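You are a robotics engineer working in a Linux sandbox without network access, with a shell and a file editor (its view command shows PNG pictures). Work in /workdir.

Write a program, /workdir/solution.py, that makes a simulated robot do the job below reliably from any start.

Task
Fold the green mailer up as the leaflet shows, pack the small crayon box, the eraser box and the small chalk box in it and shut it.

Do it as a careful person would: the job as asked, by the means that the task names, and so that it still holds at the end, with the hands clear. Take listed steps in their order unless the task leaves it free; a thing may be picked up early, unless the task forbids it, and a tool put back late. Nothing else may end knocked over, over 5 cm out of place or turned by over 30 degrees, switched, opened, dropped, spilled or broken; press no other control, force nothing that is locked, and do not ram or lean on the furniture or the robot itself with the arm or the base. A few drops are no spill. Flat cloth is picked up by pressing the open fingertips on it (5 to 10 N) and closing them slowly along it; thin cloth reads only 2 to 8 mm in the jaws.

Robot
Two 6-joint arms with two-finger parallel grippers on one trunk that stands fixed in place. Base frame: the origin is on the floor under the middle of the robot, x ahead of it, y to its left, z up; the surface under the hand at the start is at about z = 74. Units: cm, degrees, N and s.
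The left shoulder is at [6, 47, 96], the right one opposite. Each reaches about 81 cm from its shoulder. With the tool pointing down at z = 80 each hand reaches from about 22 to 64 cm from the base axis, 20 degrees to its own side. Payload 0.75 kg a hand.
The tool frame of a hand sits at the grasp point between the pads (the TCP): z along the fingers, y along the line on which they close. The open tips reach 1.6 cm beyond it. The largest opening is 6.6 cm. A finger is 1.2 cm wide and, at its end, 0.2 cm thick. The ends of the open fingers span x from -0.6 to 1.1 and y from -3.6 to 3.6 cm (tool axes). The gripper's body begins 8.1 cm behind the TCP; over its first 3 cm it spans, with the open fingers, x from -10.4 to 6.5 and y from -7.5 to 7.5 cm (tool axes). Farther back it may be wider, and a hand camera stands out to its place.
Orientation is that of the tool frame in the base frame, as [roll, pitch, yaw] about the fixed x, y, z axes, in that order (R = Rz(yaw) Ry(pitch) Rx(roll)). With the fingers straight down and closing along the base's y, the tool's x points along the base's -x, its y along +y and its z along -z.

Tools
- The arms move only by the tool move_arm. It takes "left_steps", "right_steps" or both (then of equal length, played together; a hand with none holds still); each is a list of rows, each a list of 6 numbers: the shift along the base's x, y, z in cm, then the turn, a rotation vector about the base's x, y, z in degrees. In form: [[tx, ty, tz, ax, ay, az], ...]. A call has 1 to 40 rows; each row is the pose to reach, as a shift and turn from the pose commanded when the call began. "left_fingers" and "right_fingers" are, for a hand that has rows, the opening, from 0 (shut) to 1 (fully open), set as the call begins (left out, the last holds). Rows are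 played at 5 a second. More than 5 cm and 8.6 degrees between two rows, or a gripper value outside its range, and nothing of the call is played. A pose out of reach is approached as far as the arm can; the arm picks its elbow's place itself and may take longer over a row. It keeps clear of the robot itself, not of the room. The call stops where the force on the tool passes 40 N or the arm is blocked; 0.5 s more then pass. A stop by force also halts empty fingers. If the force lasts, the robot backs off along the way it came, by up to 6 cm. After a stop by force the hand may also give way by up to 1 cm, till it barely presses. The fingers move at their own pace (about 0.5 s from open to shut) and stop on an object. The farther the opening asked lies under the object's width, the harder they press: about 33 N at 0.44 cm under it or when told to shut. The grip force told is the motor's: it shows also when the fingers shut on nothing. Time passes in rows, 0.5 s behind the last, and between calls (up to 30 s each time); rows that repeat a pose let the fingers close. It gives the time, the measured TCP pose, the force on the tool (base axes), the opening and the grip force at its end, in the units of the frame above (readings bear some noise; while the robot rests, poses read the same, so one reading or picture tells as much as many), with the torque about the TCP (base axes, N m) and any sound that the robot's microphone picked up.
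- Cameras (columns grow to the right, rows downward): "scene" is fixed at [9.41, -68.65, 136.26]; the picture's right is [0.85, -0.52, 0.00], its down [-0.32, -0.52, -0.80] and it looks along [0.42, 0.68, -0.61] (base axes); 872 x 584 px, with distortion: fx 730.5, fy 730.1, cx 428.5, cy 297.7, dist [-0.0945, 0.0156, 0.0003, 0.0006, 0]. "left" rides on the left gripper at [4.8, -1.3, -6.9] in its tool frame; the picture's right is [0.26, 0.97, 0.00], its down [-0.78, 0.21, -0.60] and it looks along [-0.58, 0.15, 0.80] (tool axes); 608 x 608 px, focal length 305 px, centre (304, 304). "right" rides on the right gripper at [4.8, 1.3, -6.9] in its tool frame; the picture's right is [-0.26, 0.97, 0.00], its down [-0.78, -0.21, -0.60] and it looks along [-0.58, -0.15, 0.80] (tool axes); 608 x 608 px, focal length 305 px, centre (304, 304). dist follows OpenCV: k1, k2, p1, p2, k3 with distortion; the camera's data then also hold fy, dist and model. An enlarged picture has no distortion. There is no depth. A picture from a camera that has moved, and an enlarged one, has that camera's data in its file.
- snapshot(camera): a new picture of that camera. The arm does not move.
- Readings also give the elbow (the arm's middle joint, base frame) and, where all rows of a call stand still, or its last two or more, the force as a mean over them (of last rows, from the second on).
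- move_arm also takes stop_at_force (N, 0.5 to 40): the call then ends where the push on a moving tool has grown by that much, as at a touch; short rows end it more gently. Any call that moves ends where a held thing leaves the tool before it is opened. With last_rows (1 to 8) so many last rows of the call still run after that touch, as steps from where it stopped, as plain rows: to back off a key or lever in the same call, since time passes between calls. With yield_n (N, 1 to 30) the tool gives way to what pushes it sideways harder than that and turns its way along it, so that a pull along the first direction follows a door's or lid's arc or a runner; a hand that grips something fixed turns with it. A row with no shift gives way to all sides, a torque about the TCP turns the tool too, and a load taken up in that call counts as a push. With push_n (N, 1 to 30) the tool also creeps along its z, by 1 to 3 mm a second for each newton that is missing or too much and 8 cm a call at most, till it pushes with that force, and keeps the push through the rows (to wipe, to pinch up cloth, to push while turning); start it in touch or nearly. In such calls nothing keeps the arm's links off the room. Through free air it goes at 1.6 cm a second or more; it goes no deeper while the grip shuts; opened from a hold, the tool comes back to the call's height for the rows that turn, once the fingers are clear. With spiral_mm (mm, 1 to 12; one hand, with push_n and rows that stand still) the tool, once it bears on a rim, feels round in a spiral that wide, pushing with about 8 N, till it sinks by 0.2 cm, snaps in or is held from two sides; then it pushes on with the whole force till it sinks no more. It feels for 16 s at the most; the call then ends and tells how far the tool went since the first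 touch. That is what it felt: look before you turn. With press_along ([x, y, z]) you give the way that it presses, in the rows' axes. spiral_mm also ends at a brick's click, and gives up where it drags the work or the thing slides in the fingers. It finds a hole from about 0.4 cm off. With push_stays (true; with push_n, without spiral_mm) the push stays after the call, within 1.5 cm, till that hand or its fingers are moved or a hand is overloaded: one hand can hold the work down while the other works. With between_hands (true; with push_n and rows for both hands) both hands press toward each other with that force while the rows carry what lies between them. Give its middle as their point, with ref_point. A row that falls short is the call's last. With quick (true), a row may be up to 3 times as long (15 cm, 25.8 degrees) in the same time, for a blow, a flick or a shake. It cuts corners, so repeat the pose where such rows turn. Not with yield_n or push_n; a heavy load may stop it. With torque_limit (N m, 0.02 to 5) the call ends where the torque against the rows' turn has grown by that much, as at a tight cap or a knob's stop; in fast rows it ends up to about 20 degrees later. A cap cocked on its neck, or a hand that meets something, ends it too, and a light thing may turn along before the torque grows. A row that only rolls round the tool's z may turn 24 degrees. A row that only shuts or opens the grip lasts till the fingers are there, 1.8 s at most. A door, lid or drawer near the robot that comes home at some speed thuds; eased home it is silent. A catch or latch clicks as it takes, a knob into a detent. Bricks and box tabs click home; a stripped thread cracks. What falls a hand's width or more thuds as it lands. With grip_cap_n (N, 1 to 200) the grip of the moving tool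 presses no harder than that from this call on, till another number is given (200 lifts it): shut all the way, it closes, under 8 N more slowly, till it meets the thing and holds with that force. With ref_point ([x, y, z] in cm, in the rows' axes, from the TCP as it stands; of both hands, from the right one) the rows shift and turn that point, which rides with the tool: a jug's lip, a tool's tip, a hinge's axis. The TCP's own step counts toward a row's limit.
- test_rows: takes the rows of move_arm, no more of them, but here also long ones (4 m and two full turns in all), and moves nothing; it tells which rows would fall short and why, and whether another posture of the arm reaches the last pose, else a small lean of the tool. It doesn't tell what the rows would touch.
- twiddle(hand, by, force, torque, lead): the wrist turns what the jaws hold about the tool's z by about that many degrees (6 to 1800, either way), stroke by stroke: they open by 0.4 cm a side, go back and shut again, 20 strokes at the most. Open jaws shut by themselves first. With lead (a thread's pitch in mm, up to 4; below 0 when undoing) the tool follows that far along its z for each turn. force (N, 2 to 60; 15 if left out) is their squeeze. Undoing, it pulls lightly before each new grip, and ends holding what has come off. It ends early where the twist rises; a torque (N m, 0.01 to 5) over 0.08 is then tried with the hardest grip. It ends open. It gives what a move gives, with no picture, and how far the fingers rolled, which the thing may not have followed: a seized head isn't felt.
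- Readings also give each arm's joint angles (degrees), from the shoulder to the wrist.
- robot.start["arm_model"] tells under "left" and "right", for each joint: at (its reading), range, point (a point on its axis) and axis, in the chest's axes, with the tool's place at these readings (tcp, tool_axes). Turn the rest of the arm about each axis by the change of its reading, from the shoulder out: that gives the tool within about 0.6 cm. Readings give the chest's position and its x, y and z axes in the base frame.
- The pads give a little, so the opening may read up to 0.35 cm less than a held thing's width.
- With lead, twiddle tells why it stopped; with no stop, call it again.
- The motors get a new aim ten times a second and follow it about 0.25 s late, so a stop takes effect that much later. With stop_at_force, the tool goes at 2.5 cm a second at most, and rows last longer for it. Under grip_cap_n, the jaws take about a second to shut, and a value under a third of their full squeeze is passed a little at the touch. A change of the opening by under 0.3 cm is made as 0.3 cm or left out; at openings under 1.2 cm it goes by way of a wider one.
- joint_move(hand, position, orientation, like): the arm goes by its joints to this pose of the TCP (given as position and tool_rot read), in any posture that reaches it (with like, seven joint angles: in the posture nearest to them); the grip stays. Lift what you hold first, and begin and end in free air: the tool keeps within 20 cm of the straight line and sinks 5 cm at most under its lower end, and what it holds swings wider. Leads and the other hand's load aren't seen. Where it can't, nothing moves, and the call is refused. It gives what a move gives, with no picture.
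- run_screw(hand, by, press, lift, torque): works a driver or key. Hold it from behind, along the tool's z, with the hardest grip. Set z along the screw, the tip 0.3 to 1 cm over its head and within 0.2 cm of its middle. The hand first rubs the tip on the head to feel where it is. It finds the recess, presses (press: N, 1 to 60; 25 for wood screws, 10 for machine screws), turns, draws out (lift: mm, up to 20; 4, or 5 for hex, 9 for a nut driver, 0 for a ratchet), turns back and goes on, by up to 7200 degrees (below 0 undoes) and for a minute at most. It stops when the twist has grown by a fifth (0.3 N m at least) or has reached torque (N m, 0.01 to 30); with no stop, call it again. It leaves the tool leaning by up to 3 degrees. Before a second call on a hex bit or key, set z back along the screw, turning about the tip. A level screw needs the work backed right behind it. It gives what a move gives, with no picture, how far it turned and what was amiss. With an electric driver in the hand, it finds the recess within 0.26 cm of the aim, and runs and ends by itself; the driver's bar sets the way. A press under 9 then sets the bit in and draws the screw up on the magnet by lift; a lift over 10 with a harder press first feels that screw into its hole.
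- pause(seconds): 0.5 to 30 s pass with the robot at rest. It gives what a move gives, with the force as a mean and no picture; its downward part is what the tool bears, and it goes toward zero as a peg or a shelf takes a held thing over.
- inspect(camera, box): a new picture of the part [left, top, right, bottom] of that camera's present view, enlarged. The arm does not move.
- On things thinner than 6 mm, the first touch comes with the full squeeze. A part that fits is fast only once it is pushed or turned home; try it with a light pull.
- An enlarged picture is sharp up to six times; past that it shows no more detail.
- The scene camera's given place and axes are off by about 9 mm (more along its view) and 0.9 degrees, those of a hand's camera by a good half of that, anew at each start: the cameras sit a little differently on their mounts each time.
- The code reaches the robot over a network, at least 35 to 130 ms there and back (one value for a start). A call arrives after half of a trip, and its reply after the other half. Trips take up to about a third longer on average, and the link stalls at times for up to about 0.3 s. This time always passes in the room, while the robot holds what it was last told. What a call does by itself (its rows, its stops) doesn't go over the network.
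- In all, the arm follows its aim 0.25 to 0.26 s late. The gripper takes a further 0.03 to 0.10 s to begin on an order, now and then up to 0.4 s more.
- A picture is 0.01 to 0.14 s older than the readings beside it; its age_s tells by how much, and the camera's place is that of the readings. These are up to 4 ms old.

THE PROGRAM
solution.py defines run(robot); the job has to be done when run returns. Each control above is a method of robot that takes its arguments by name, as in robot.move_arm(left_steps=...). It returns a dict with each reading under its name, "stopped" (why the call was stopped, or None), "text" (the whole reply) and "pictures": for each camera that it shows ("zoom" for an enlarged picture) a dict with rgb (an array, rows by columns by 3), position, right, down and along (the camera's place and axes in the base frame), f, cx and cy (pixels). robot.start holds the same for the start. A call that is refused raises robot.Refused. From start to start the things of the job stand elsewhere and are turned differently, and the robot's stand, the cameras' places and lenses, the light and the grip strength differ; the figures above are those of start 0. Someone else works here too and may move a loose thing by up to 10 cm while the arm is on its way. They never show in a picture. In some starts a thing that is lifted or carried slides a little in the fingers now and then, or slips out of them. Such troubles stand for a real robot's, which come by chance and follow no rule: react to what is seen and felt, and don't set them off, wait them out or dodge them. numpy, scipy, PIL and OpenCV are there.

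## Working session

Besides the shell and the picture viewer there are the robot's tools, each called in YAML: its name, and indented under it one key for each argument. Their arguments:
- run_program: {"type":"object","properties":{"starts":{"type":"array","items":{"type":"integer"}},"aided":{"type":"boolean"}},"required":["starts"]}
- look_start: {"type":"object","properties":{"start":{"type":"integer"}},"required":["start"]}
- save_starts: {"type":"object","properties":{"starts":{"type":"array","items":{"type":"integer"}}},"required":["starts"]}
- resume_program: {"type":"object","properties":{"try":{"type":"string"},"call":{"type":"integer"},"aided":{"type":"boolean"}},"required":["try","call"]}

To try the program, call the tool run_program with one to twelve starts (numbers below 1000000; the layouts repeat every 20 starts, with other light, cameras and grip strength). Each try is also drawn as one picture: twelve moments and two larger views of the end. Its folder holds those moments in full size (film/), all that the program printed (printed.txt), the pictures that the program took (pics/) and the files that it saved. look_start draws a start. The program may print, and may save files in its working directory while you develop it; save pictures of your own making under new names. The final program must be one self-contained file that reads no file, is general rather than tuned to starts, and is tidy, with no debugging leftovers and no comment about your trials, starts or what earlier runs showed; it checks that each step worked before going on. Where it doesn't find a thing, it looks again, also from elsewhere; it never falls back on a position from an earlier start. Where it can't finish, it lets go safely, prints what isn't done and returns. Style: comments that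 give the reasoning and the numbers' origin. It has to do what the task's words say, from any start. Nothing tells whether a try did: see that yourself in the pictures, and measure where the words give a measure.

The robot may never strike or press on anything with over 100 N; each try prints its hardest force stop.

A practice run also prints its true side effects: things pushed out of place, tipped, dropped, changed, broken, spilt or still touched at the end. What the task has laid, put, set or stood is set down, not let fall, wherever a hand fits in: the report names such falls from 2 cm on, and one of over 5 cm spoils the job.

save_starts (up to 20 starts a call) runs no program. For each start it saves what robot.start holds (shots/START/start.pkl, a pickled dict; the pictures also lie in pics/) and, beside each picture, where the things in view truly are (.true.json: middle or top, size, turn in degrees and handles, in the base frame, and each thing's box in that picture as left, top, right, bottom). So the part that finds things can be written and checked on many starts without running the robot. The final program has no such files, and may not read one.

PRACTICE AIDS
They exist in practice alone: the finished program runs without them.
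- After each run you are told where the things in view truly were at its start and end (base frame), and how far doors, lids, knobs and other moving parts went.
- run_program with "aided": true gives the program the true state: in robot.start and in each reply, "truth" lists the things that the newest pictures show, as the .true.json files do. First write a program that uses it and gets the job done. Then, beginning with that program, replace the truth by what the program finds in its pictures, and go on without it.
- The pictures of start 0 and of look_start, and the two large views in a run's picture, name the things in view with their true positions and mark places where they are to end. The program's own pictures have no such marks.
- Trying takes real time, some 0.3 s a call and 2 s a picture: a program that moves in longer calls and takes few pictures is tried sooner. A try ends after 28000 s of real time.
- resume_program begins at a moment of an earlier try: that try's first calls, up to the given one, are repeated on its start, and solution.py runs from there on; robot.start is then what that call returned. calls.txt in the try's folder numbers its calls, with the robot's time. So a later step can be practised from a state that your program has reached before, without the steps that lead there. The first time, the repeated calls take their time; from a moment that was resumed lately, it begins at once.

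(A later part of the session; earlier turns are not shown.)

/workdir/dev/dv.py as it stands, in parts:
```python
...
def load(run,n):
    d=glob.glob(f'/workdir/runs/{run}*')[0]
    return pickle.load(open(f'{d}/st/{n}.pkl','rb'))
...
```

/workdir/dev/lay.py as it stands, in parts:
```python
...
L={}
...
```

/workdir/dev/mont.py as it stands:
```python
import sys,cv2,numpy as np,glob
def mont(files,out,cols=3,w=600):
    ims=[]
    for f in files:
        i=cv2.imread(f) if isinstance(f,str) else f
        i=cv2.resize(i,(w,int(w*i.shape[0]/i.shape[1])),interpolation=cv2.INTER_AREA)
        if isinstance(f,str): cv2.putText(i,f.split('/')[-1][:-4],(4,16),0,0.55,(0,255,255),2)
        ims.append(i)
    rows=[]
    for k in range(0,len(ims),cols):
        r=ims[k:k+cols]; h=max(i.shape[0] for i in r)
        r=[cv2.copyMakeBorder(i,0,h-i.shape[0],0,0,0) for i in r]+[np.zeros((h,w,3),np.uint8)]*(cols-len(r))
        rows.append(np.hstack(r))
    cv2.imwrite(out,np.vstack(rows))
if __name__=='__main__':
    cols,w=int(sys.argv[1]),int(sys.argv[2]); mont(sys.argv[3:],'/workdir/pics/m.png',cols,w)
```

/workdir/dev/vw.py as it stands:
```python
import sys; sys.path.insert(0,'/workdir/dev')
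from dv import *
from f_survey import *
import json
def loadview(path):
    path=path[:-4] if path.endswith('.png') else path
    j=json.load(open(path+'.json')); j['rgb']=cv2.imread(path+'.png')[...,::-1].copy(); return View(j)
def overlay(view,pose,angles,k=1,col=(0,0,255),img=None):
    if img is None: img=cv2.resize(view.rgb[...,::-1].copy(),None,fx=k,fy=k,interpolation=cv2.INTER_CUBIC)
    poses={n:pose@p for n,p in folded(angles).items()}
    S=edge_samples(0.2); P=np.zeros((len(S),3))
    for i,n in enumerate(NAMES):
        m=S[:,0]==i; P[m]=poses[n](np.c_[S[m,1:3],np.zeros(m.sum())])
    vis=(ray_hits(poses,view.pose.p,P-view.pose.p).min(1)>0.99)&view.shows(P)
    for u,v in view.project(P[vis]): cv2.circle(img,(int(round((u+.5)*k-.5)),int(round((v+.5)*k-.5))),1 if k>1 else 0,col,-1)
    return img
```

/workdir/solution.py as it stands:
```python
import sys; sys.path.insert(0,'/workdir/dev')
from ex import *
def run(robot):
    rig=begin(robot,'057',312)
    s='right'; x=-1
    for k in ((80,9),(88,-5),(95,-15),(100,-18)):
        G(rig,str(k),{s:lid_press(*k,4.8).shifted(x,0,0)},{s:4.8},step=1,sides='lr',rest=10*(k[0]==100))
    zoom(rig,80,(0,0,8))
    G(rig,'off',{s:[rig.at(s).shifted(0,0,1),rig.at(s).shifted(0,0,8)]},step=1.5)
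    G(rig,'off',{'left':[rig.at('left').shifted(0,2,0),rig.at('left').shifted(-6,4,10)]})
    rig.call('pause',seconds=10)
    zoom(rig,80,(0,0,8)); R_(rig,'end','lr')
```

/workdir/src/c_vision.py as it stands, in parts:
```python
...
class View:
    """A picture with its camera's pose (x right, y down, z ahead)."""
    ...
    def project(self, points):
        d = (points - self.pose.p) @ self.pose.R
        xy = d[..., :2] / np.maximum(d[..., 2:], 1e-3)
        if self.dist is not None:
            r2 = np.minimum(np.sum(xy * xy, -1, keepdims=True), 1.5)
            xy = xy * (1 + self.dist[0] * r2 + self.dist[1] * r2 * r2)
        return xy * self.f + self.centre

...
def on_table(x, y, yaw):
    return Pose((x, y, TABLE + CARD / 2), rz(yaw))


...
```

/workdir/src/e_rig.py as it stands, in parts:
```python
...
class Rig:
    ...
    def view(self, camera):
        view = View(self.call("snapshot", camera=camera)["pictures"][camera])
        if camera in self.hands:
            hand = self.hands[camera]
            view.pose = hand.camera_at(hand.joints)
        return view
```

View /workdir/pics/m.png

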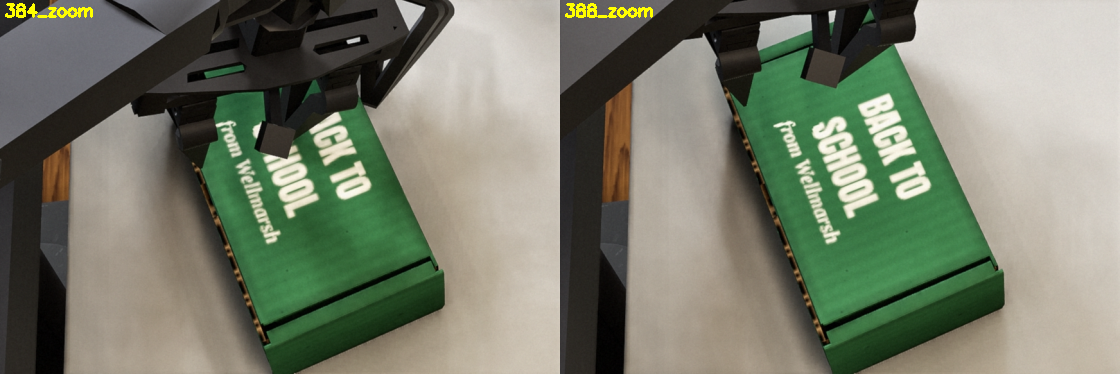

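```bash
cd /workdir; cat dev/lay.py; python3 - <<'EOF'
import json,glob
t=json.load(open(sorted(glob.glob('shots/0/pics/*scene*.true.json'))[0]))
print(type(t)); 
for x in (t if isinstance(t,list) else t['things']): print({k:v for k,v in x.items() if k not in('box',)})
EOF
ls shots/0 shots/0/pics; for r in 026 028 031 032; do echo "## $r"; cat runs/${r}_start2/solution.py; done
```

```text
from vw import *
L={}
for s in range(20):
    T={}
    for f in glob.glob(f'/workdir/shots/{s}/pics/*.true.json'):
        for t in json.load(open(f))['things']: T[t['name']]=t
    e=T['eraser box']; m=T['green mailer']
    L[s]=dict(tray=Pose((*e['centre'][:2],0),rz(e['yaw']-3)),box=on_table(*m['centre'][:2],m['yaw']),T=T)
def tray_pts(s):
    g=np.stack(np.meshgrid(np.linspace(-6.5,6.5,27),np.linspace(-14,14,57)),-1).reshape(-1,2)
    return L[s]['tray'](np.c_[g,np.zeros(len(g))])
if __name__=='__main__':
  for s in range(20):
    P=tray_pts(s); out=[]
    for x0,yaw in ((32,-90),(36,-90),(40,-90),(34,-75),(36,-60),(34,-105)):
        for y0 in np.arange(5,-30,-0.5):
            q=on_table(x0,y0,yaw).inv()(P)
            if not ((np.abs(q[:,1])<5.5)&(np.abs(q[:,0])<22.2)).any() and not ((np.abs(q[:,1])<11.5)&(np.abs(q[:,0])<14.3)).any(): break
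        out.append(y0)
    print(s,out)
<class 'dict'>
{'name': 'green mailer', 'centre': [36.0, -18.8, 74.1], 'size': [18.6, 10.3, 0.3], 'yaw': -99.0, 'tilt': 0, 'foot_top_z': [74.0, 74.3]}
{'name': 'small crayon box', 'centre': [46.8, 13.6, 75.2], 'size': [9.0, 5.0, 1.7], 'yaw': -129.0, 'tilt': 0, 'foot_top_z': [74.4, 76.1]}
{'name': 'green mailer inside', 'top': [36.4, -18.8, 74.3], 'size': [14.2, 7.6], 'yaw': -99.0}
{'name': 'eraser box', 'centre': [40.3, 19.3, 75.2], 'size': [6.2, 4.2, 1.6], 'yaw': -129.0, 'tilt': 0, 'foot_top_z': [74.4, 76.0]}
{'name': 'small chalk box', 'centre': [34.4, 24.6, 75.2], 'size': [8.4, 3.6, 1.6], 'yaw': -129.0, 'tilt': 0, 'foot_top_z': [74.4, 76.0]}
{'name': 'supply tray', 'centre': [40.3, 19.3, 74.5], 'size': [13.0, 28.0, 1.0], 'yaw': -132.0, 'tilt': 0, 'foot_top_z': [74.0, 75.0]}
{'name': 'green mailer left inner wall', 'centre': [38.8, -0.3, 74.1], 'handles': [[39.1, 1.7, 74.1]], 'moves': 'turns', 'axis': [0.99, -0.15, 0.0], 'pivot': [38.4, -3.1, 74.1], 'now': -0.0, 'shut_open': [90.0, 0.0]}
{'name': 'green mailer left wall top', 'centre': [38.3, -3.4, 74.1], 'moves': 'turns', 'axis': [0.99, -0.15, 0.0], 'pivot': [38.3, -3.8, 74.1], 'now': -0.0, 'shut_open': [90.0, 0.0]}
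{'name': 'green mailer left front ear', 'centre': [29.9, -6.4, 74.1], 'handles': [[30.5, -4.8, 74.1]], 'moves': 'turns', 'axis': [0.99, -0.15, 0.0], 'pivot': [29.3, -8.6, 74.1], 'now': -0.0, 'shut_open': [90.0, 0.0]}
{'name': 'green mailer left outer wall', 'centre': [37.8, -6.6, 74.1], 'moves': 'turns', 'axis': [0.99, -0.15, 0.0], 'pivot': [37.4, -9.5, 74.1], 'now': -0.0, 'shut_open': [90.0, 0.0]}
{'name': 'green mailer front wall', 'centre': [28.0, -17.5, 74.1], 'moves': 'turns', 'axis': [0.15, 0.99, 0.0], 'pivot': [30.9, -18.0, 74.1], 'now': 0.0, 'shut_open': [90.0, 0.0]}
{'name': 'green mailer left back ear', 'centre': [45.5, -8.8, 74.1], 'handles': [[45.4, -7.1, 74.1]], 'moves': 'turns', 'axis': [0.99, -0.15, 0.0], 'pivot': [45.4, -11.1, 74.1], 'now': 0.0, 'shut_open': [90.0, 0.0]}
{'name': 'green mailer back wall', 'centre': [43.9, -20.0, 74.1], 'moves': 'turns', 'axis': [-0.15, -0.99, 0.0], 'pivot': [41.1, -19.5, 74.1], 'now': -0.0, 'shut_open': [90.0, 0.0]}
{'name': 'green mailer right front ear', 'centre': [26.5, -28.7, 74.1], 'handles': [[26.6, -30.4, 74.1]], 'moves': 'turns', 'axis': [-0.99, 0.15, 0.0], 'pivot': [26.6, -26.4, 74.1], 'now': -0.0, 'shut_open': [90.0, 0.0]}
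{'name': 'green mailer right outer wall', 'centre': [34.1, -30.9, 74.1], 'moves': 'turns', 'axis': [-0.99, 0.15, 0.0], 'pivot': [34.6, -28.0, 74.1], 'now': -0.0, 'shut_open': [90.0, 0.0]}
{'name': 'green mailer left lid wing', 'centre': [53.3, -11.0, 74.1], 'handles': [[54.6, -9.2, 74.1]], 'moves': 'turns', 'axis': [0.99, -0.15, 0.0], 'pivot': [52.8, -13.0, 74.1], 'now': 0.0, 'shut_open': [90.0, 0.0]}
shots/0:
pics
start.pkl

shots/0/pics:
000_left.json
000_left.png
000_left.true.json
000_right.json
000_right.png
000_right.true.json
000_scene.json
000_scene.png
000_scene.true.json
## 026
import sys; sys.path.insert(0,'/workdir/dev')
from ex import *
def run(robot):
    rig=begin(robot,'025',61)
    A=lambda: ang('front wall'); G=lambda: f'a={A()} g={Dev.last["right_gripper_force"]}'
    def pinch(a,w,dep,x=4):
        S=swung('front',a); R=rx(2)@CAM_RIGHT
        inner=vec(x,-10.84-0.3+6.6,CARD/2)
        P=finger_at(inner,R,w,(0,1,0))
        pivot=Pose(inner); T=pivot@Pose((0,0,0),S.R)@pivot.inv()
        return (T@P).shifted(0,0,-dep)
    dep=0.9
    rig.go({'right':pinch(0,6.6,-0.6)},free=True)
    rig.go({'right':pinch(0,6.6,dep)},step=1)
    for cap,top,hold,back in ((7,10,8,3),(7,20,10,6)):
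        rig.go({'right':pinch(0,6.25,dep)},fingers={'right':0},grip_cap_n=cap,rest=5); rep(rig,'shut '+G(),['right'])
        w=rig.hands['right'].opening
        rig.go({'right':pinch(top,w,dep)}); log(G(),rig.hands['right'].opening)
        rig.call('pause',seconds=hold); log(G())
        rig.go({'right':pinch(back,w,dep)}); log(G(),rig.hands['right'].opening)
        rig.go({'right':pinch(0,6.6,dep)},fingers={'right':6.6},rest=2); rep(rig,'open '+G(),['right'])
    for w in (5.9,5.6,5.3,5.0,4.5,4,3,2,1.2,0):
        rig.go({'right':pinch(3,w,dep)},fingers={'right':w},grip_cap_n=200,rest=1); rep(rig,f'{w} '+G(),['right'])
    zoom(rig)
    def fork(a,r=3.5,up=0): 
        return Pose((0,0,0))@swung('front',a)@Pose((4,-5.15-r,0),rx(90)@CAM_RIGHT)
    rig.go({'right':fork(90,0.5)},fingers={'right':1.5},rest=1); rep(rig,'loose '+G(),['right'])
    rig.go({'right':fork(90,2.5)}); rig.go({'right':fork(90,2.5)},fingers={'right':0},rest=3); rep(rig,'grip '+G(),['right'])
    for a in (110,130,142):
        rig.go({'right':fork(a,2.5)}); rep(rig,f'{a} '+G(),['right'])
    zoom(rig)
## 028
import sys; sys.path.insert(0,'/workdir/dev')
from ex import *
def run(robot):
    rig=begin(robot,'027',85)
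    inner=vec(4,-5.0,CARD/2)
    def pinch(t,w,dep):
        return finger_at(inner,rx(2-t)@CAM_RIGHT,w,(0,1,0)).shifted(0,0,-dep)
    def fork(a,r=2.8): return swung('front',a)@Pose((4,-5.15-r,0),rx(90)@CAM_RIGHT)
    rig.go({'right':pinch(35,0.3,1.0)},fingers={'right':0},rest=4); R_(rig,'shut')
    rig.go({'right':pinch(5,0.3,0.8)}); R_(rig,'up')
    rig.go({'right':fork(80,0.3)},fingers={'right':1.6},rest=2); R_(rig,'loose')
    rig.go({'right':fork(80)},free=True)
    rig.go({'right':fork(80)},fingers={'right':0},grip_cap_n=200,rest=3); R_(rig,'grip')
    for hold,top in ((5,142),(30,142),(10,150)):
        rig.go({'right':fork(top)}); R_(rig,f'{top}')
        rig.call('pause',seconds=hold); R_(rig,'held')
        rig.go({'right':fork(105)}); R_(rig,'105')
        rig.go({'right':[fork(105),fork(80)]},fingers={'right':2.5},step=1.5); R_(rig,'open')
        rig.call('pause',seconds=20); R_(rig,'later')
        if top<150: rig.go({'right':fork(80)},fingers={'right':0},rest=3)
    rig.go({'right':fork(85,12)},free=True)
    rig.go({'right':Pose((12.3,3,9),CAM_FRONT)},fingers={'right':6.0},free=True)
    tangs(rig); rig.look(['right'],{'front':10},doubt=(1,3)); R_(rig,'look')
## 031
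import sys; sys.path.insert(0,'/workdir/dev')
from ex import *
def earfork(a,e,psi=25,x=11.2,r=2.8,f=1):
    P=folded({'back':a,'earBR':e})['earBR']
    u=vec(cos(psi),sin(psi),0); v=vec(sin(psi),-cos(psi),0)
    return P@Pose((x,5.15+r,0),attitude(-u,f*v))
def run(robot):
    rig=begin(robot,'030',138)
    rig.go({'right':earfork(75,0)})
    rig.go({'right':[earfork(75,0),earfork(62,0),earfork(62,0)@Pose((0,0,-6))]},fingers={'right':3},step=2,free=True); R_(rig,'out')
    sync(rig); a=rig.angles['back']
    G=lambda a,e: earfork(a,e,47,11.3,3.0,-1)
    pre=G(a,0)@Pose((0,0,-6))
    mid=Pose(pre.p+(2,0,2),pre.R@rz(-90))
    log(rig.hands['right'].joints,rig.hands['right'].joints_for(rig.box@mid),rig.hands['right'].joints_for(rig.box@pre))
    if abs(rig.hands['right'].joints_for(rig.box@mid)[5])>90: mid=Pose(mid.p,pre.R@rz(90))
    rig.go({'right':[mid,pre]},free=True); rig.look(['right'],{'back':8,'earBR':10}); R_(rig,'look')
    rig.go({'right':G(a,0)},step=2,free=True)
    rig.go({'right':G(a,0)},fingers={'right':0},rest=3); R_(rig,'grip')
    rig.go({'right':[G(90,0),G(120,-10),G(142,-22)]}); R_(rig,'over'); zoom(rig)
    rig.call('pause',seconds=6); R_(rig,'held')
    rig.go({'right':[G(120,-10),G(100,0)]})
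    rig.go({'right':[G(100,0),G(83,0),G(83,0)@Pose((0,0,-6))]},fingers={'right':3},step=2,free=True); R_(rig,'out')
    sync(rig)
    H=Pose((-14,0,CARD/2),ry(-20)@CAM_RIGHT)
    rig.go({'left':H.shifted(-1,0,8)},fingers={'left':6.6},free=True); rig.look(['left'],{'back':8,'front':8})
    rig.go({'left':H.shifted(0,0,1)},free=True)
    rig.go({'left':H.shifted(0,0,-1.0)},step=1); R_(rig,'hold','l')
    sync(rig)
    lean=ry(40)@CAM_RIGHT
    def push(name,e,yaw):
        s=1 if 'B' in name else -1
        P=folded({**rig.angles,name:e})[name]
        return Pose(P((12.3,s*8.3,-0.5)),rz(yaw)@lean)
    p=push('earBR',-35,0)
    up=Pose((19,2,10),lean)
    log(rig.hands['right'].joints,rig.hands['right'].joints_for(rig.box@up))
    mid=Pose((19,2,12),ry(40)@CAM_BACK); m2=Pose((19,2,12),ry(40)@CAM_FRONT)
    log(rig.hands['right'].joints_for(rig.box@mid),rig.hands['right'].joints_for(rig.box@m2))
    rig.go({'right':[m2,up,p.shifted(5,0,3),p]},fingers={'right':0},free=True); R_(rig,'pre')
    rig.go({'right':[push('earBR',e,y) for e,y in ((0,0),(30,0),(60,-10),(90,-25),(115,-35),(138,-45))]},step=1.5); R_(rig,'pushed','lr'); zoom(rig)
    rig.call('pause',seconds=4)
    rig.go({'right':[push('earBR',e,y) for e,y in ((110,-35),(85,-25),(55,-10))]},step=1.5,free=True); R_(rig,'back','lr')
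    p=push('earFR',-35,0)
    rig.go({'right':[rig.at('right').shifted(2,0,5),p.shifted(0,0,5),p]},free=True)
    rig.go({'right':[push('earFR',e,y) for e,y in ((0,0),(30,0),(60,-5),(90,-10),(115,-15),(138,-15))]},step=1.5); R_(rig,'pushed','lr')
    rig.call('pause',seconds=4)
    rig.go({'right':[push('earFR',e,y) for e,y in ((110,-15),(85,-10),(55,-5))]},step=1.5,free=True); R_(rig,'back','lr')
    rig.go({'right':[rig.at('right').shifted(3,0,5),Pose((18.5,-1.5,9),CAM_BACK)]},fingers={'right':6.6},free=True)
    log(rig.hands['right'].joints); tangs(rig); rig.look(['right'],{'earBR':10,'earFR':10}); zoom(rig); R_(rig,'end')
## 032
import sys; sys.path.insert(0,'/workdir/dev')
from ex import *
def earfork(a,e,psi=25,x=11.2,r=2.8,f=1):
    P=folded({'back':a,'earBR':e})['earBR']
    u=vec(cos(psi),sin(psi),0); v=vec(sin(psi),-cos(psi),0)
    return P@Pose((x,5.15+r,0),attitude(-u,f*v))
def run(robot):
    rig=begin(robot,'031',140)
    sync(rig); a=rig.angles['back']=55
    G=lambda a,e: earfork(a,e,47,11.3,3.0,-1)
    pre=G(a,0)@Pose((0,0,-5))
    assert rig.go({'right':rig.via('right',(20,6,10),pre)},free=True); rig.look(['right'],{'back':8,'earBR':10}); R_(rig,'look')
    assert rig.go({'right':G(a,0)},step=2,free=True)
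    rig.go({'right':G(a,0)},fingers={'right':0},rest=3); R_(rig,'grip')
    assert rig.go({'right':[G(90,0),G(120,-10),G(142,-22)]}); R_(rig,'over'); zoom(rig)
    rig.call('pause',seconds=6); R_(rig,'held')
    rig.go({'right':[G(120,-10),G(100,0)]})
    rig.go({'right':[G(100,0),G(83,0),G(83,0)@Pose((0,0,-6))]},fingers={'right':3},step=2,free=True); R_(rig,'out')
    rig.angles['back']=82; sync(rig)
    H=Pose((-14,0,CARD/2),ry(-20)@CAM_RIGHT)
    rig.go({'left':H.shifted(-1,0,8)},fingers={'left':6.6},free=True); rig.look(['left'],{'back':8,'front':8})
    rig.go({'left':H.shifted(0,0,1)},free=True)
    rig.go({'left':H.shifted(0,0,-1.0)},step=1); R_(rig,'hold','l')
    sync(rig)
    lean=ry(40)@CAM_RIGHT
    def push(name,e,yaw):
        s=1 if 'B' in name else -1
        P=folded({**rig.angles,name:e})[name]
        return Pose(P((12.3,s*8.3,-0.5)),rz(yaw)@lean)
    p=push('earBR',-35,0)
    assert rig.go({'right':rig.via('right',(20,4,11),p.shifted(5,0,3))+[p]},fingers={'right':0},free=True); R_(rig,'pre')
    assert rig.go({'right':[push('earBR',e,y) for e,y in ((0,0),(30,0),(60,-10),(90,-25),(115,-35),(138,-45))]},step=1.5); R_(rig,'pushed','lr'); zoom(rig)
    rig.call('pause',seconds=4)
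    rig.go({'right':[push('earBR',e,y) for e,y in ((110,-35),(85,-25),(55,-10))]},step=1.5,free=True); R_(rig,'back','lr')
    p=push('earFR',-35,0)
    rig.go({'right':[rig.at('right').shifted(2,0,5),p.shifted(0,0,5),p]},free=True)
    rig.go({'right':[push('earFR',e,y) for e,y in ((0,0),(30,0),(60,-5),(90,-10),(115,-15),(138,-15))]},step=1.5); R_(rig,'pushed','lr')
    rig.call('pause',seconds=4)
    rig.go({'right':[push('earFR',e,y) for e,y in ((110,-15),(85,-10),(55,-5))]},step=1.5,free=True); R_(rig,'back','lr')
    rig.go({'right':rig.via('right',(19,-2,12),Pose((18.5,-1.5,9),CAM_BACK))},fingers={'right':6.6},free=True)
    log(rig.hands['right'].joints); tangs(rig); rig.look(['right'],{'earBR':10,'earFR':10}); zoom(rig); R_(rig,'end')
```

```bash
cd /workdir; for r in 027 029 030; do echo "## $r"; cat runs/${r}_start2/solution.py; done; for r in 027 028 030; do dev/lg 170 $r; done; dev/lg 170 032 | head -8
```

```text
## 027
import sys; sys.path.insert(0,'/workdir/dev')
from ex import *
def run(robot):
    rig=begin(robot,'025',61)
    A=lambda: ang('front wall'); G=lambda: f'a={A()} g={Dev.last["right_gripper_force"]} w={rig.hands["right"].opening}'
    inner=vec(4,-10.84-0.3+6.6,CARD/2)
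    def pinch(t,w,dep):
        return finger_at(inner,rx(2-t)@CAM_RIGHT,w,(0,1,0)).shifted(0,0,-dep)
    dep=1.1
    rig.go({'right':pinch(0,6.6,-0.6)},free=True)
    rig.go({'right':pinch(0,6.6,dep)},step=1)
    rig.go({'right':pinch(0,6.25,dep)},fingers={'right':0},grip_cap_n=10,rest=5); rep(rig,'shut '+G(),['right'])
    w=rig.hands['right'].opening
    for t in (10,20,30,40):
        rig.go({'right':pinch(t,w,dep)}); rep(rig,f'{t} '+G(),['right'])
    zoom(rig)
    rig.call('pause',seconds=15); log(G())
    rig.go({'right':pinch(18,w,dep)}); log(G())
    rig.go({'right':pinch(18,6.6,dep)},fingers={'right':6.6},rest=2); rep(rig,'open '+G(),['right'])
    for k in range(2):
        a=A()
        rig.go({'right':pinch(5,6.6,dep)}); rep(rig,'back '+G(),['right'])
        w=5.69*cos(a-3)+0.6-0.6*sin(a-3)
        rig.go({'right':pinch(5,w,dep)},fingers={'right':0},grip_cap_n=8,rest=5); rep(rig,f'shut {w:.2f} '+G(),['right'])
        w=rig.hands['right'].opening
        for t in (20,35,50):
            rig.go({'right':pinch(t,w,dep)}); rep(rig,f'{t} '+G(),['right']); w=rig.hands['right'].opening
        zoom(rig)
        if w<2: break
        rig.call('pause',seconds=15); log(G())
        rig.go({'right':pinch(20,w,dep)}); log(G())
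        rig.go({'right':pinch(20,6.6,dep)},fingers={'right':6.6},rest=2); rep(rig,'open '+G(),['right'])
## 029
import sys; sys.path.insert(0,'/workdir/dev')
from ex import *
def run(robot):
    rig=begin(robot,'028',110)
    inner=vec(8.2,7.6,CARD/2)
    def pinch(t,w,dep):
        return finger_at(inner,ry(2-t)@CAM_FRONT,w,(-1,0,0)).shifted(0,0,-dep)
    dep=0.9
    rig.go({'right':pinch(0,6.0,-0.8)},free=True)
    rig.go({'right':pinch(0,6.0,dep)},step=1)
    rig.go({'right':pinch(0,5.5,dep)},fingers={'right':0},grip_cap_n=7,rest=5); R_(rig,'shut')
    w=rig.hands['right'].opening
    rig.go({'right':pinch(48,w,dep)}); R_(rig,'48')
    rig.call('pause',seconds=5)
    rig.go({'right':pinch(28,w,dep)}); R_(rig,'28')
    rig.go({'right':pinch(28,6.4,dep)},fingers={'right':6.4},rest=2); R_(rig,'open')
    rig.go({'right':[pinch(28,6.4,-1.5),Pose((12,7.6,8),CAM_FRONT)]},free=True)
    tangs(rig); rig.look(['right'],{'earBR':10})
    def earfork(a,e,psi=48,x=11.2,r=3.2):
        P=folded({'back':a,'earBR':e})['earBR']
        u=vec(cos(psi),sin(psi),0); v=vec(sin(psi),-cos(psi),0)
        return P@Pose((x,5.15+r,0),attitude(-u,-v))
    F=earfork(0,55)
    n=folded({'earBR':55})['earBR'].R[:,2]
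    over=F.shifted(-0.7*n)
    rig.go({'right':(over@Pose((0,0,-6)))},fingers={'right':3.6},free=True); R_(rig,'pre'); zoom(rig,at=(8,5,4))
    rig.go({'right':over},step=1.5,free=True); R_(rig,'at')
    rig.go({'right':F},fingers={'right':0},grip_cap_n=200,rest=4); R_(rig,'grip'); zoom(rig,at=(8,5,4))
    for a,e in ((15,45),(30,35),(50,20),(70,5),(90,0),(110,0),(125,-5),(138,-10)):
        rig.go({'right':earfork(a,e)}); R_(rig,f'{a} {e}')
    zoom(rig,at=(4,0,4))
    rig.call('pause',seconds=10); R_(rig,'held')
    rig.go({'right':earfork(100,0)}); R_(rig,'100')
    rig.go({'right':[earfork(100,0),earfork(80,0)]},fingers={'right':2.5},step=1.5); R_(rig,'open')
    rig.go({'right':earfork(80,0)@Pose((0,0,-7))},free=True); R_(rig,'out'); zoom(rig,at=(4,0,4))
## 030
import sys; sys.path.insert(0,'/workdir/dev')
from ex import *
def run(robot):
    rig=begin(robot,'028',110)
    inner=vec(8.4,7.6,CARD/2)
    def pinch(t,w,dep):
        return finger_at(inner,ry(2-t)@CAM_FRONT,w,(-1,0,0)).shifted(0,0,-dep)
    dep=1.1
    rig.go({'right':pinch(0,5.8,-0.8)},free=True)
    rig.go({'right':pinch(0,5.8,dep)},step=1); R_(rig,'down')
    rig.go({'right':pinch(0,5.3,dep)},fingers={'right':0},grip_cap_n=8,rest=5); R_(rig,'shut')
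    for t in (8,16,24,32,40,48):
        w=rig.hands['right'].opening
        rig.go({'right':pinch(t,w,dep)}); R_(rig,f'{t}')
    rig.call('snapshot',camera='right')
    rig.call('pause',seconds=5); R_(rig,'held')
    rig.go({'right':pinch(30,w,dep)}); R_(rig,'30')
    rig.go({'right':pinch(30,w+0.8,dep)},fingers={'right':w+0.8},rest=2); R_(rig,'open')
    rig.go({'right':[pinch(30,w+0.8,-1.5),Pose((12,7.6,8),CAM_FRONT)]},free=True)
    tangs(rig); rig.look(['right'],{'earBR':10})
    def earfork(a,e,psi=25,x=11.2,r=2.8):
        P=folded({'back':a,'earBR':e})['earBR']
        u=vec(cos(psi),sin(psi),0); v=vec(sin(psi),-cos(psi),0)
        return P@Pose((x,5.15+r,0),attitude(-u,v))
    F=earfork(0,55)
    n=folded({'earBR':55})['earBR'].R[:,2]
    over=F.shifted(-0.8*n)
    rig.go({'right':(over@Pose((0,0,-5)))},fingers={'right':3.6},free=True); R_(rig,'pre')
    rig.go({'right':over},step=1.5,free=True); R_(rig,'at'); rig.call('snapshot',camera='right')
    rig.go({'right':F},fingers={'right':0},grip_cap_n=200,rest=4); R_(rig,'grip'); rig.call('snapshot',camera='right')
    for a,e in ((15,45),(30,35),(50,20),(70,5),(90,0),(105,-10)):
        rig.go({'right':earfork(a,e)}); R_(rig,f'{a} {e}'); log(rig.hands['right'].joints)
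    zoom(rig,at=(4,0,4))
    rig.call('pause',seconds=5); R_(rig,'held')
027_start2
[64] shut a=1.1 g=9.9 w=6.28 r [3.74 -7.64 -0.2] e[-0.26 0.02 0.87] F[7 -9 22] w6.28 ([37.4, -15.0, 74.1], -88.0, 0) front=1
[65] 10 a=11.6 g=7.9 w=6.25 r [3.62 -7.49 0.34] e[-0.38 0.16 0.86] F[6 -7 19] w6.25 ([37.5, -14.8, 74.1], -88.0, 0) front=12
[66] 20 a=22.8 g=8.2 w=6.17 r [3.63 -7.37 0.91] e[-0.37 0.15 0.9] F[5 -6 17] w6.17 ([37.5, -14.8, 74.1], -88.0, 0) front=23
[67] 30 a=31.9 g=6.4 w=5.69 r [3.54 -7.39 1.35] e[-0.46 -0.08 0.84] F[4 -8 17] w5.69 ([37.6, -14.8, 74.1], -88.0, 0) front=32 Router=1
[68] 40 a=40.5 g=9.9 w=5.47 r [3.56 -7.16 1.77] e[-0.44 -0.14 0.79] F[3 -7 14] w5.47 ([37.6, -14.8, 74.1], -88.0, 0) front=40 Router=1
[70] a=40.6 g=9.3 w=5.47
[71] a=18.1 g=8.4 w=5.44
[72] open a=17.9 g=0.1 w=6.52 r [3.39 -7.56 0.81] e[-0.61 0.16 0.86] F[-1 -0 11] w6.52 ([38.1, -14.7, 74.1], -88.0, 0) front=18
[73] back a=17.9 g=0.0 w=6.53 r [3.38 -7.62 0.06] e[-0.62 0.22 0.84] F[0 -1 12] w6.53 ([38.1, -14.7, 74.1], -88.0, 0) front=18
[74] shut 5.94 a=18.0 g=6.0 w=5.4 r [3.36 -7.16 0.01] e[-0.64 0.35 0.82] F[4 -6 17] w5.4 ([38.0, -14.6, 74.2], -88.0, 0) front=18 Router=1
[75] 20 a=33.3 g=5.0 w=5.36 r [3.36 -7.06 0.74] e[-0.64 0.05 0.86] F[3 -5 16] w5.36 ([38.0, -14.6, 74.1], -88.0, 0) front=33 Router=1
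[76] 35 a=48.7 g=7.2 w=5.27 r [3.37 -6.77 1.47] e[-0.63 0.02 0.97] F[2 -5 15] w5.27 ([38.0, -14.6, 74.1], -88.0, 0) front=49 Router=1
[77] 50 a=64.1 g=6.0 w=5.22 r [3.35 -6.32 2.03] e[-0.65 -0.02 1.03] F[2 -4 16] w5.22 ([38.0, -14.6, 74.1], -88.0, 0) front=64 Router=1
[79] a=64.3 g=5.5 w=5.2
[80] a=34.4 g=6.5 w=5.24
[81] open a=34.3 g=0.0 w=6.57 r [3.31 -7.11 0.92] e[-0.69 0.56 0.86] F[-3 4 8] w6.57 ([38.4, -14.5, 74.2], -88.0, 0) front=34 Router=1
[82] back a=34.3 g=0.0 w=6.61 r [3.28 -7.22 0.03] e[-0.72 0.61 0.82] F[-2 1 8] w6.61 ([38.4, -14.5, 74.2], -88.0, 0) front=34 Router=1
[83] shut 5.15 a=44.0 g=4.0 w=4.01 r [3.33 -6.3 0.01] e[-0.67 0.81 0.84] F[2 -3 14] w4.01 ([38.1, -14.5, 74.1], -88.0, 0) front=44
[84] 20 a=68.1 g=6.1 w=3.22 r [3.29 -5.93 0.43] e[-0.71 0.51 0.77] F[1 -3 12] w3.22 ([38.0, -14.5, 74.1], -88.0, 0) front=68
[85] 35 a=98.5 g=3.3 w=1.93 r [3.39 -5.33 0.58] e[-0.61 0.56 0.66] F[1 -0 8] w1.93 ([37.8, -14.6, 74.1], -88.0, 0) front=98
[86] 50 a=131.1 g=8.5 w=0.29 r [3.65 -5.12 0.16] e[-0.35 0.07 0.4] F[2 -4 8] w0.29 ([37.2, -14.9, 74.1], -87.0, 0) front=131
028_start2
[86] shut r e[-0.5 0.2 0.9] t1 F[2 -4 14] w0.32 g8 (37.4, -14.7, 74.1, -88.0, 0) front=116
[87] up r e[-0.5 0.2 0.6] t1 F[-2 1 7] w0.27 g6 (37.4, -14.7, 74.1, -88.0, 0) front=91
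[88] loose r e[-0.1 -0 -0.1] t0 F[-3 3 -2] w1.57 g0 (37.8, -14.9, 74.2, -87.0, 0) front=63
[90] grip r e[-0.1 -0 0.3] t0 F[-2 1 -1] w0.18 g34 (37.4, -15.0, 74.2, -88.0, 0) front=80
[91] 142 r e[-0.2 0.2 0.3] t1 F[3 -5 5] w0.2 g33 (37.4, -15.0, 74.1, -88.0, 0) front=138 earFL=-4 earFR=-4
[92] held r e[-0.2 0.3 0.3] t1 F[2 -4 5] w0.2 g33 (37.4, -15.0, 74.1, -88.0, 0) front=139 earFL=-7 earFR=-7
[93] 105 r e[-0.1 0.2 0.3] t1 F[-3 4 3] w0.18 g33 (37.4, -15.0, 74.1, -88.0, 0) front=105
[94] open r e[-0.1 0.1 0.1] t0 F[-2 3 -2] w2.48 g0 (37.8, -15.0, 74.2, -87.0, 0) front=81
[95] later r e[-0 -0 0.1] t0 F[-2 2 -1] w2.48 g0 (37.8, -15.0, 74.2, -87.0, 0) front=81
[97] 142 r e[-0.1 0.1 0.3] t1 F[3 -6 4] w0.2 g33 (37.3, -15.0, 74.2, -87.0, 0) front=139 earFL=-4 earFR=-4
[98] held r e[-0.1 0.2 0.2] t1 F[1 -4 4] w0.2 g33 (37.4, -15.0, 74.2, -87.0, 0) front=140 earFL=-7 earFR=-7
[99] 105 r e[-0.1 0.2 0.2] t1 F[-2 4 0] w0.18 g33 (37.4, -15.0, 74.1, -88.0, 0) front=105
[100] open r e[-0 0.1 -0] t0 F[-3 4 -2] w2.48 g0 (37.6, -15.0, 74.1, -87.0, 0) front=83
[101] later r e[-0 -0 0.1] t0 F[-2 2 -2] w2.48 g0 (37.6, -15.0, 74.1, -87.0, 0) front=83
[103] 150 r e[-0.2 0 0.5] t1 F[4 -8 9] w0.27 g33 (37.5, -14.9, 74.2, -87.0, 1) front=142 earFL=-9 earFR=-9
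[104] held r e[-0.2 0.2 0.4] t1 F[3 -6 8] w0.22 g33 (37.5, -14.9, 74.3, -88.0, 1) front=144 earFL=-17 earFR=-17
[105] 105 r e[-0 0.1 0.1] t1 F[-2 4 -1] w0.18 g33 (37.4, -15.0, 74.2, -88.0, 0) front=105 earFL=-5 earFR=-5
[106] open r e[0 0.1 -0] t0 F[-3 3 -1] w2.48 g0 (37.5, -15.0, 74.1, -88.0, 0) front=86 earFL=-5 earFR=-5
[107] later r e[0 -0.1 0] t0 F[-2 2 -2] w2.48 g0 (37.5, -15.0, 74.1, -88.0, 0) front=86 earFL=-5 earFR=-5
[110] look 139 163 moved [-0.15 0.17] 0.32 to [37.83 -15.14] -87.66 {'front': (86, (10.0))}
[110] look r e[0 0 0] t0 F[0 -2 1] w5.98 g0 (37.5, -15.0, 74.1, -88.0, 0) front=86 earFL=-5 earFR=-5
030_start2
[112] down r e[-0.2 0.3 0.9] t1 F[3 -5 13] w5.96 g0 (37.6, -14.9, 74.2, -88.0, 0) earFL=-5 earFR=-5
[113] shut r e[-0.2 0.4 0.9] t1 F[5 -7 15] w5.44 g10 (37.7, -14.9, 74.2, -88.0, 0) earFL=-5 earFR=-5
[114] 8 r e[-0.3 0.4 0.9] t1 F[4 -7 14] w5.4 g8 (37.7, -14.9, 74.2, -88.0, 0) earFL=-5 earFR=-5 earBR=10
[115] 16 r e[-0.2 0.4 0.9] t1 F[4 -7 14] w5.35 g6 (37.7, -14.8, 74.2, -88.0, 0) earFL=-5 earFR=-5 earBR=19
[116] 24 r e[0 0.5 0.9] t1 F[4 -6 12] w4.41 g9 (37.7, -14.6, 74.2, -87.0, 0) earFL=-5 earFR=-5 earBR=24
[117] 32 r e[0.4 0.6 1.1] t1 F[6 -8 14] w4.39 g10 (37.8, -14.5, 74.2, -87.0, 0) earFL=-5 earFR=-5 earBR=32
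[118] 40 r e[0.3 0.6 1.1] t1 F[8 -7 16] w4.39 g9 (37.8, -14.5, 74.2, -87.0, 0) earFL=-5 earFR=-5 earBR=40
[119] 48 r e[0.3 0.6 1.2] t1 F[7 -6 13] w4.37 g8 (37.8, -14.5, 74.2, -87.0, 0) earFL=-5 earFR=-5 earBR=48
[121] held r e[0.3 0.6 1.2] t1 F[7 -6 14] w4.37 g8 (37.9, -14.5, 74.2, -88.0, 0) earFL=-5 earFR=-5 earBR=48
[122] 30 r e[0.3 0.6 1.1] t1 F[0 2 8] w4.37 g8 (37.9, -14.4, 74.2, -88.0, 0) earFL=-5 earFR=-5 earBR=30
[123] open r e[0 0.7 1] t1 F[-2 3 7] w5.09 g0 (37.9, -14.2, 74.2, -88.0, 0) earFL=-5 earFR=-5 earBR=25
[125] look 112 150 moved [-0.71 0.4] -0.37 to [38.2 -14.41] -88.03 {'earBR': (25, (1.1))}
[126] pre r e[0 0 0] t0 F[1 -6 0] w3.67 g0 (37.8, -14.2, 74.2, -88.0, 0) earFL=-5 earBR=25
[127] at r e[0 0 0] t0 F[1 1 2] w3.67 g0 (37.8, -14.2, 74.2, -88.0, 0) earFL=-5 earFR=-5 earBR=25
[129] grip r e[-0.2 0.1 0.5] t1 F[-0 3 2] w0.2 g33 (37.8, -13.6, 74.2, -88.0, 0) earFL=-5 earFR=-5 earBR=54
[131] 15 45 r e[-0.1 0.1 0.3] t0 F[-1 5 1] w0.2 g34 (37.9, -13.6, 74.1, -89.0, 0) back=13 earFL=-5 earFR=-5 earBR=44
[131] [10.22 44.71 88.48 48.58 68.29 -33.74]
[132] 30 35 r e[-0.1 0.1 0.2] t1 F[-2 4 1] w0.2 g33 (37.8, -13.5, 74.1, -88.0, 0) back=27 earFL=-5 earFR=-5 earBR=34
[132] [7.69 41.44 98.95 61.02 61.92 -60.84]
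[133] 50 20 r e[-0.1 0.1 0.2] t0 F[-0 2 3] w0.2 g33 (37.8, -13.6, 74.2, -88.0, 0) back=47 earFL=-5 earFR=-5 earBR=20
[133] [4.46 42.66 104.57 73.54 64.41 -96.57]
[134] 70 5 r e[-0.1 0.2 0.1] t0 F[-1 -3 5] w0.2 g33 (37.5, -13.8, 74.2, -86.0, 0) back=68 earFL=-5 earFR=-5 earBR=7
[134] [2.75 46.03 103.02 75.31 70.99 -123.91]
[135] 90 0 r e[-0 0.2 0.1] t0 F[-1 3 -0] w0.2 g33 (37.5, -13.9, 74.2, -85.0, 0) back=88 earFL=-5 earFR=-5 earBR=3
[135] [2.62 43.51 109.7 80.97 67.76 -150.14]
[136] 105 -10 r e[-0.1 0.2 0.1] t0 F[-0 1 -0] w0.2 g33 (37.4, -13.8, 74.2, -85.0, 0) back=104 earFL=-5 earFR=-5 earBR=-7
[136] [3.2 42.82 108.93 77.54 67.35 -165.01]
[138] held r e[-0.1 0.2 0.1] t1 F[-0 -1 -0] w0.2 g34 (37.4, -13.8, 74.2, -85.0, 0) back=104 earFL=-5 earFR=-5 earBR=-7
032_start2
[142] look 61 265 moved [-0.21 -0.97] -2.52 to [36.52 -14.13] -87.52 {'back': (48, (0.3)), 'earBR': (-1, (1.2))}
[142] look r e[0 0 0] t0 F[1 -6 2] w2.99 g0 (37.2, -13.9, 74.1, -85.0, 0) earFL=-5 earFR=-5 earBR=3
[144] grip r e[-0 -0 -0] t0 F[-0 3 -0] w0.18 g33 (36.4, -13.6, 74.3, -88.0, 1) back=54 earFL=-5 earFR=-5
[145] over r e[-0 0.2 0.3] t1 F[1 1 3] w0.2 g33 (35.8, -13.5, 74.4, -88.0, 3) front=85 back=138 earBL=-3 earFR=-5 earBR=-21
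[147] held r e[-0.1 0.1 0.2] t1 F[0 1 3] w0.2 g34 (35.7, -13.6, 74.4, -88.0, 2) front=85 back=138 earBL=-6 earFR=-5 earBR=-21
[149] out r e[0 0 0] t0 F[-0 -0 -3] w2.99 g0 (35.9, -13.6, 74.1, -87.0, 0) earFL=-5 earFR=-5
[151] look 108 135 moved [-0.23 -0] -0.11 to [36.19 -13.72] -87.11 {'back': (80, (0.3)), 'front': (88, (0.4))}
```

```bash
cd /workdir; cat > dev/allmap.py <<'EOF'
from lay import *
import pickle
from mont import mont
ims=[]
for s in range(20):
    st=pickle.load(open(f'/workdir/shots/{s}/start.pkl','rb')); v=View(st['pictures']['scene'])
    k=3.6; X,Y=np.meshgrid(np.arange(80,10,-1/k),np.arange(42,-58,-1/k),indexing='ij'); P=np.stack([X,Y,np.full_like(X,74.)],-1)
    uv=v.project(P).astype(np.float32); im=cv2.remap(v.rgb[...,::-1].copy(),uv[...,0],uv[...,1],cv2.INTER_LINEAR)
    px=lambda p:np.round(np.c_[(42-p[:,1])*k,(80-p[:,0])*k]).astype(np.int32)
    B=on_table(36,-19,-90)
    for p in PANELS.values(): cv2.polylines(im,[px(B(np.c_[p['outline'],np.zeros(len(p['outline']))]))],True,(0,0,255),1)
    b=L[s]['box']; cv2.putText(im,f'{s}: {b.p[0]:.0f},{b.p[1]:.0f},{b.yaw:.0f}',(3,14),0,0.5,(0,255,255),2)
    ims.append(im)
mont(ims,'/workdir/pics/m.png',4,360)
EOF
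dev/py /workdir/dev/allmap.py
```

```text
(no output)
```

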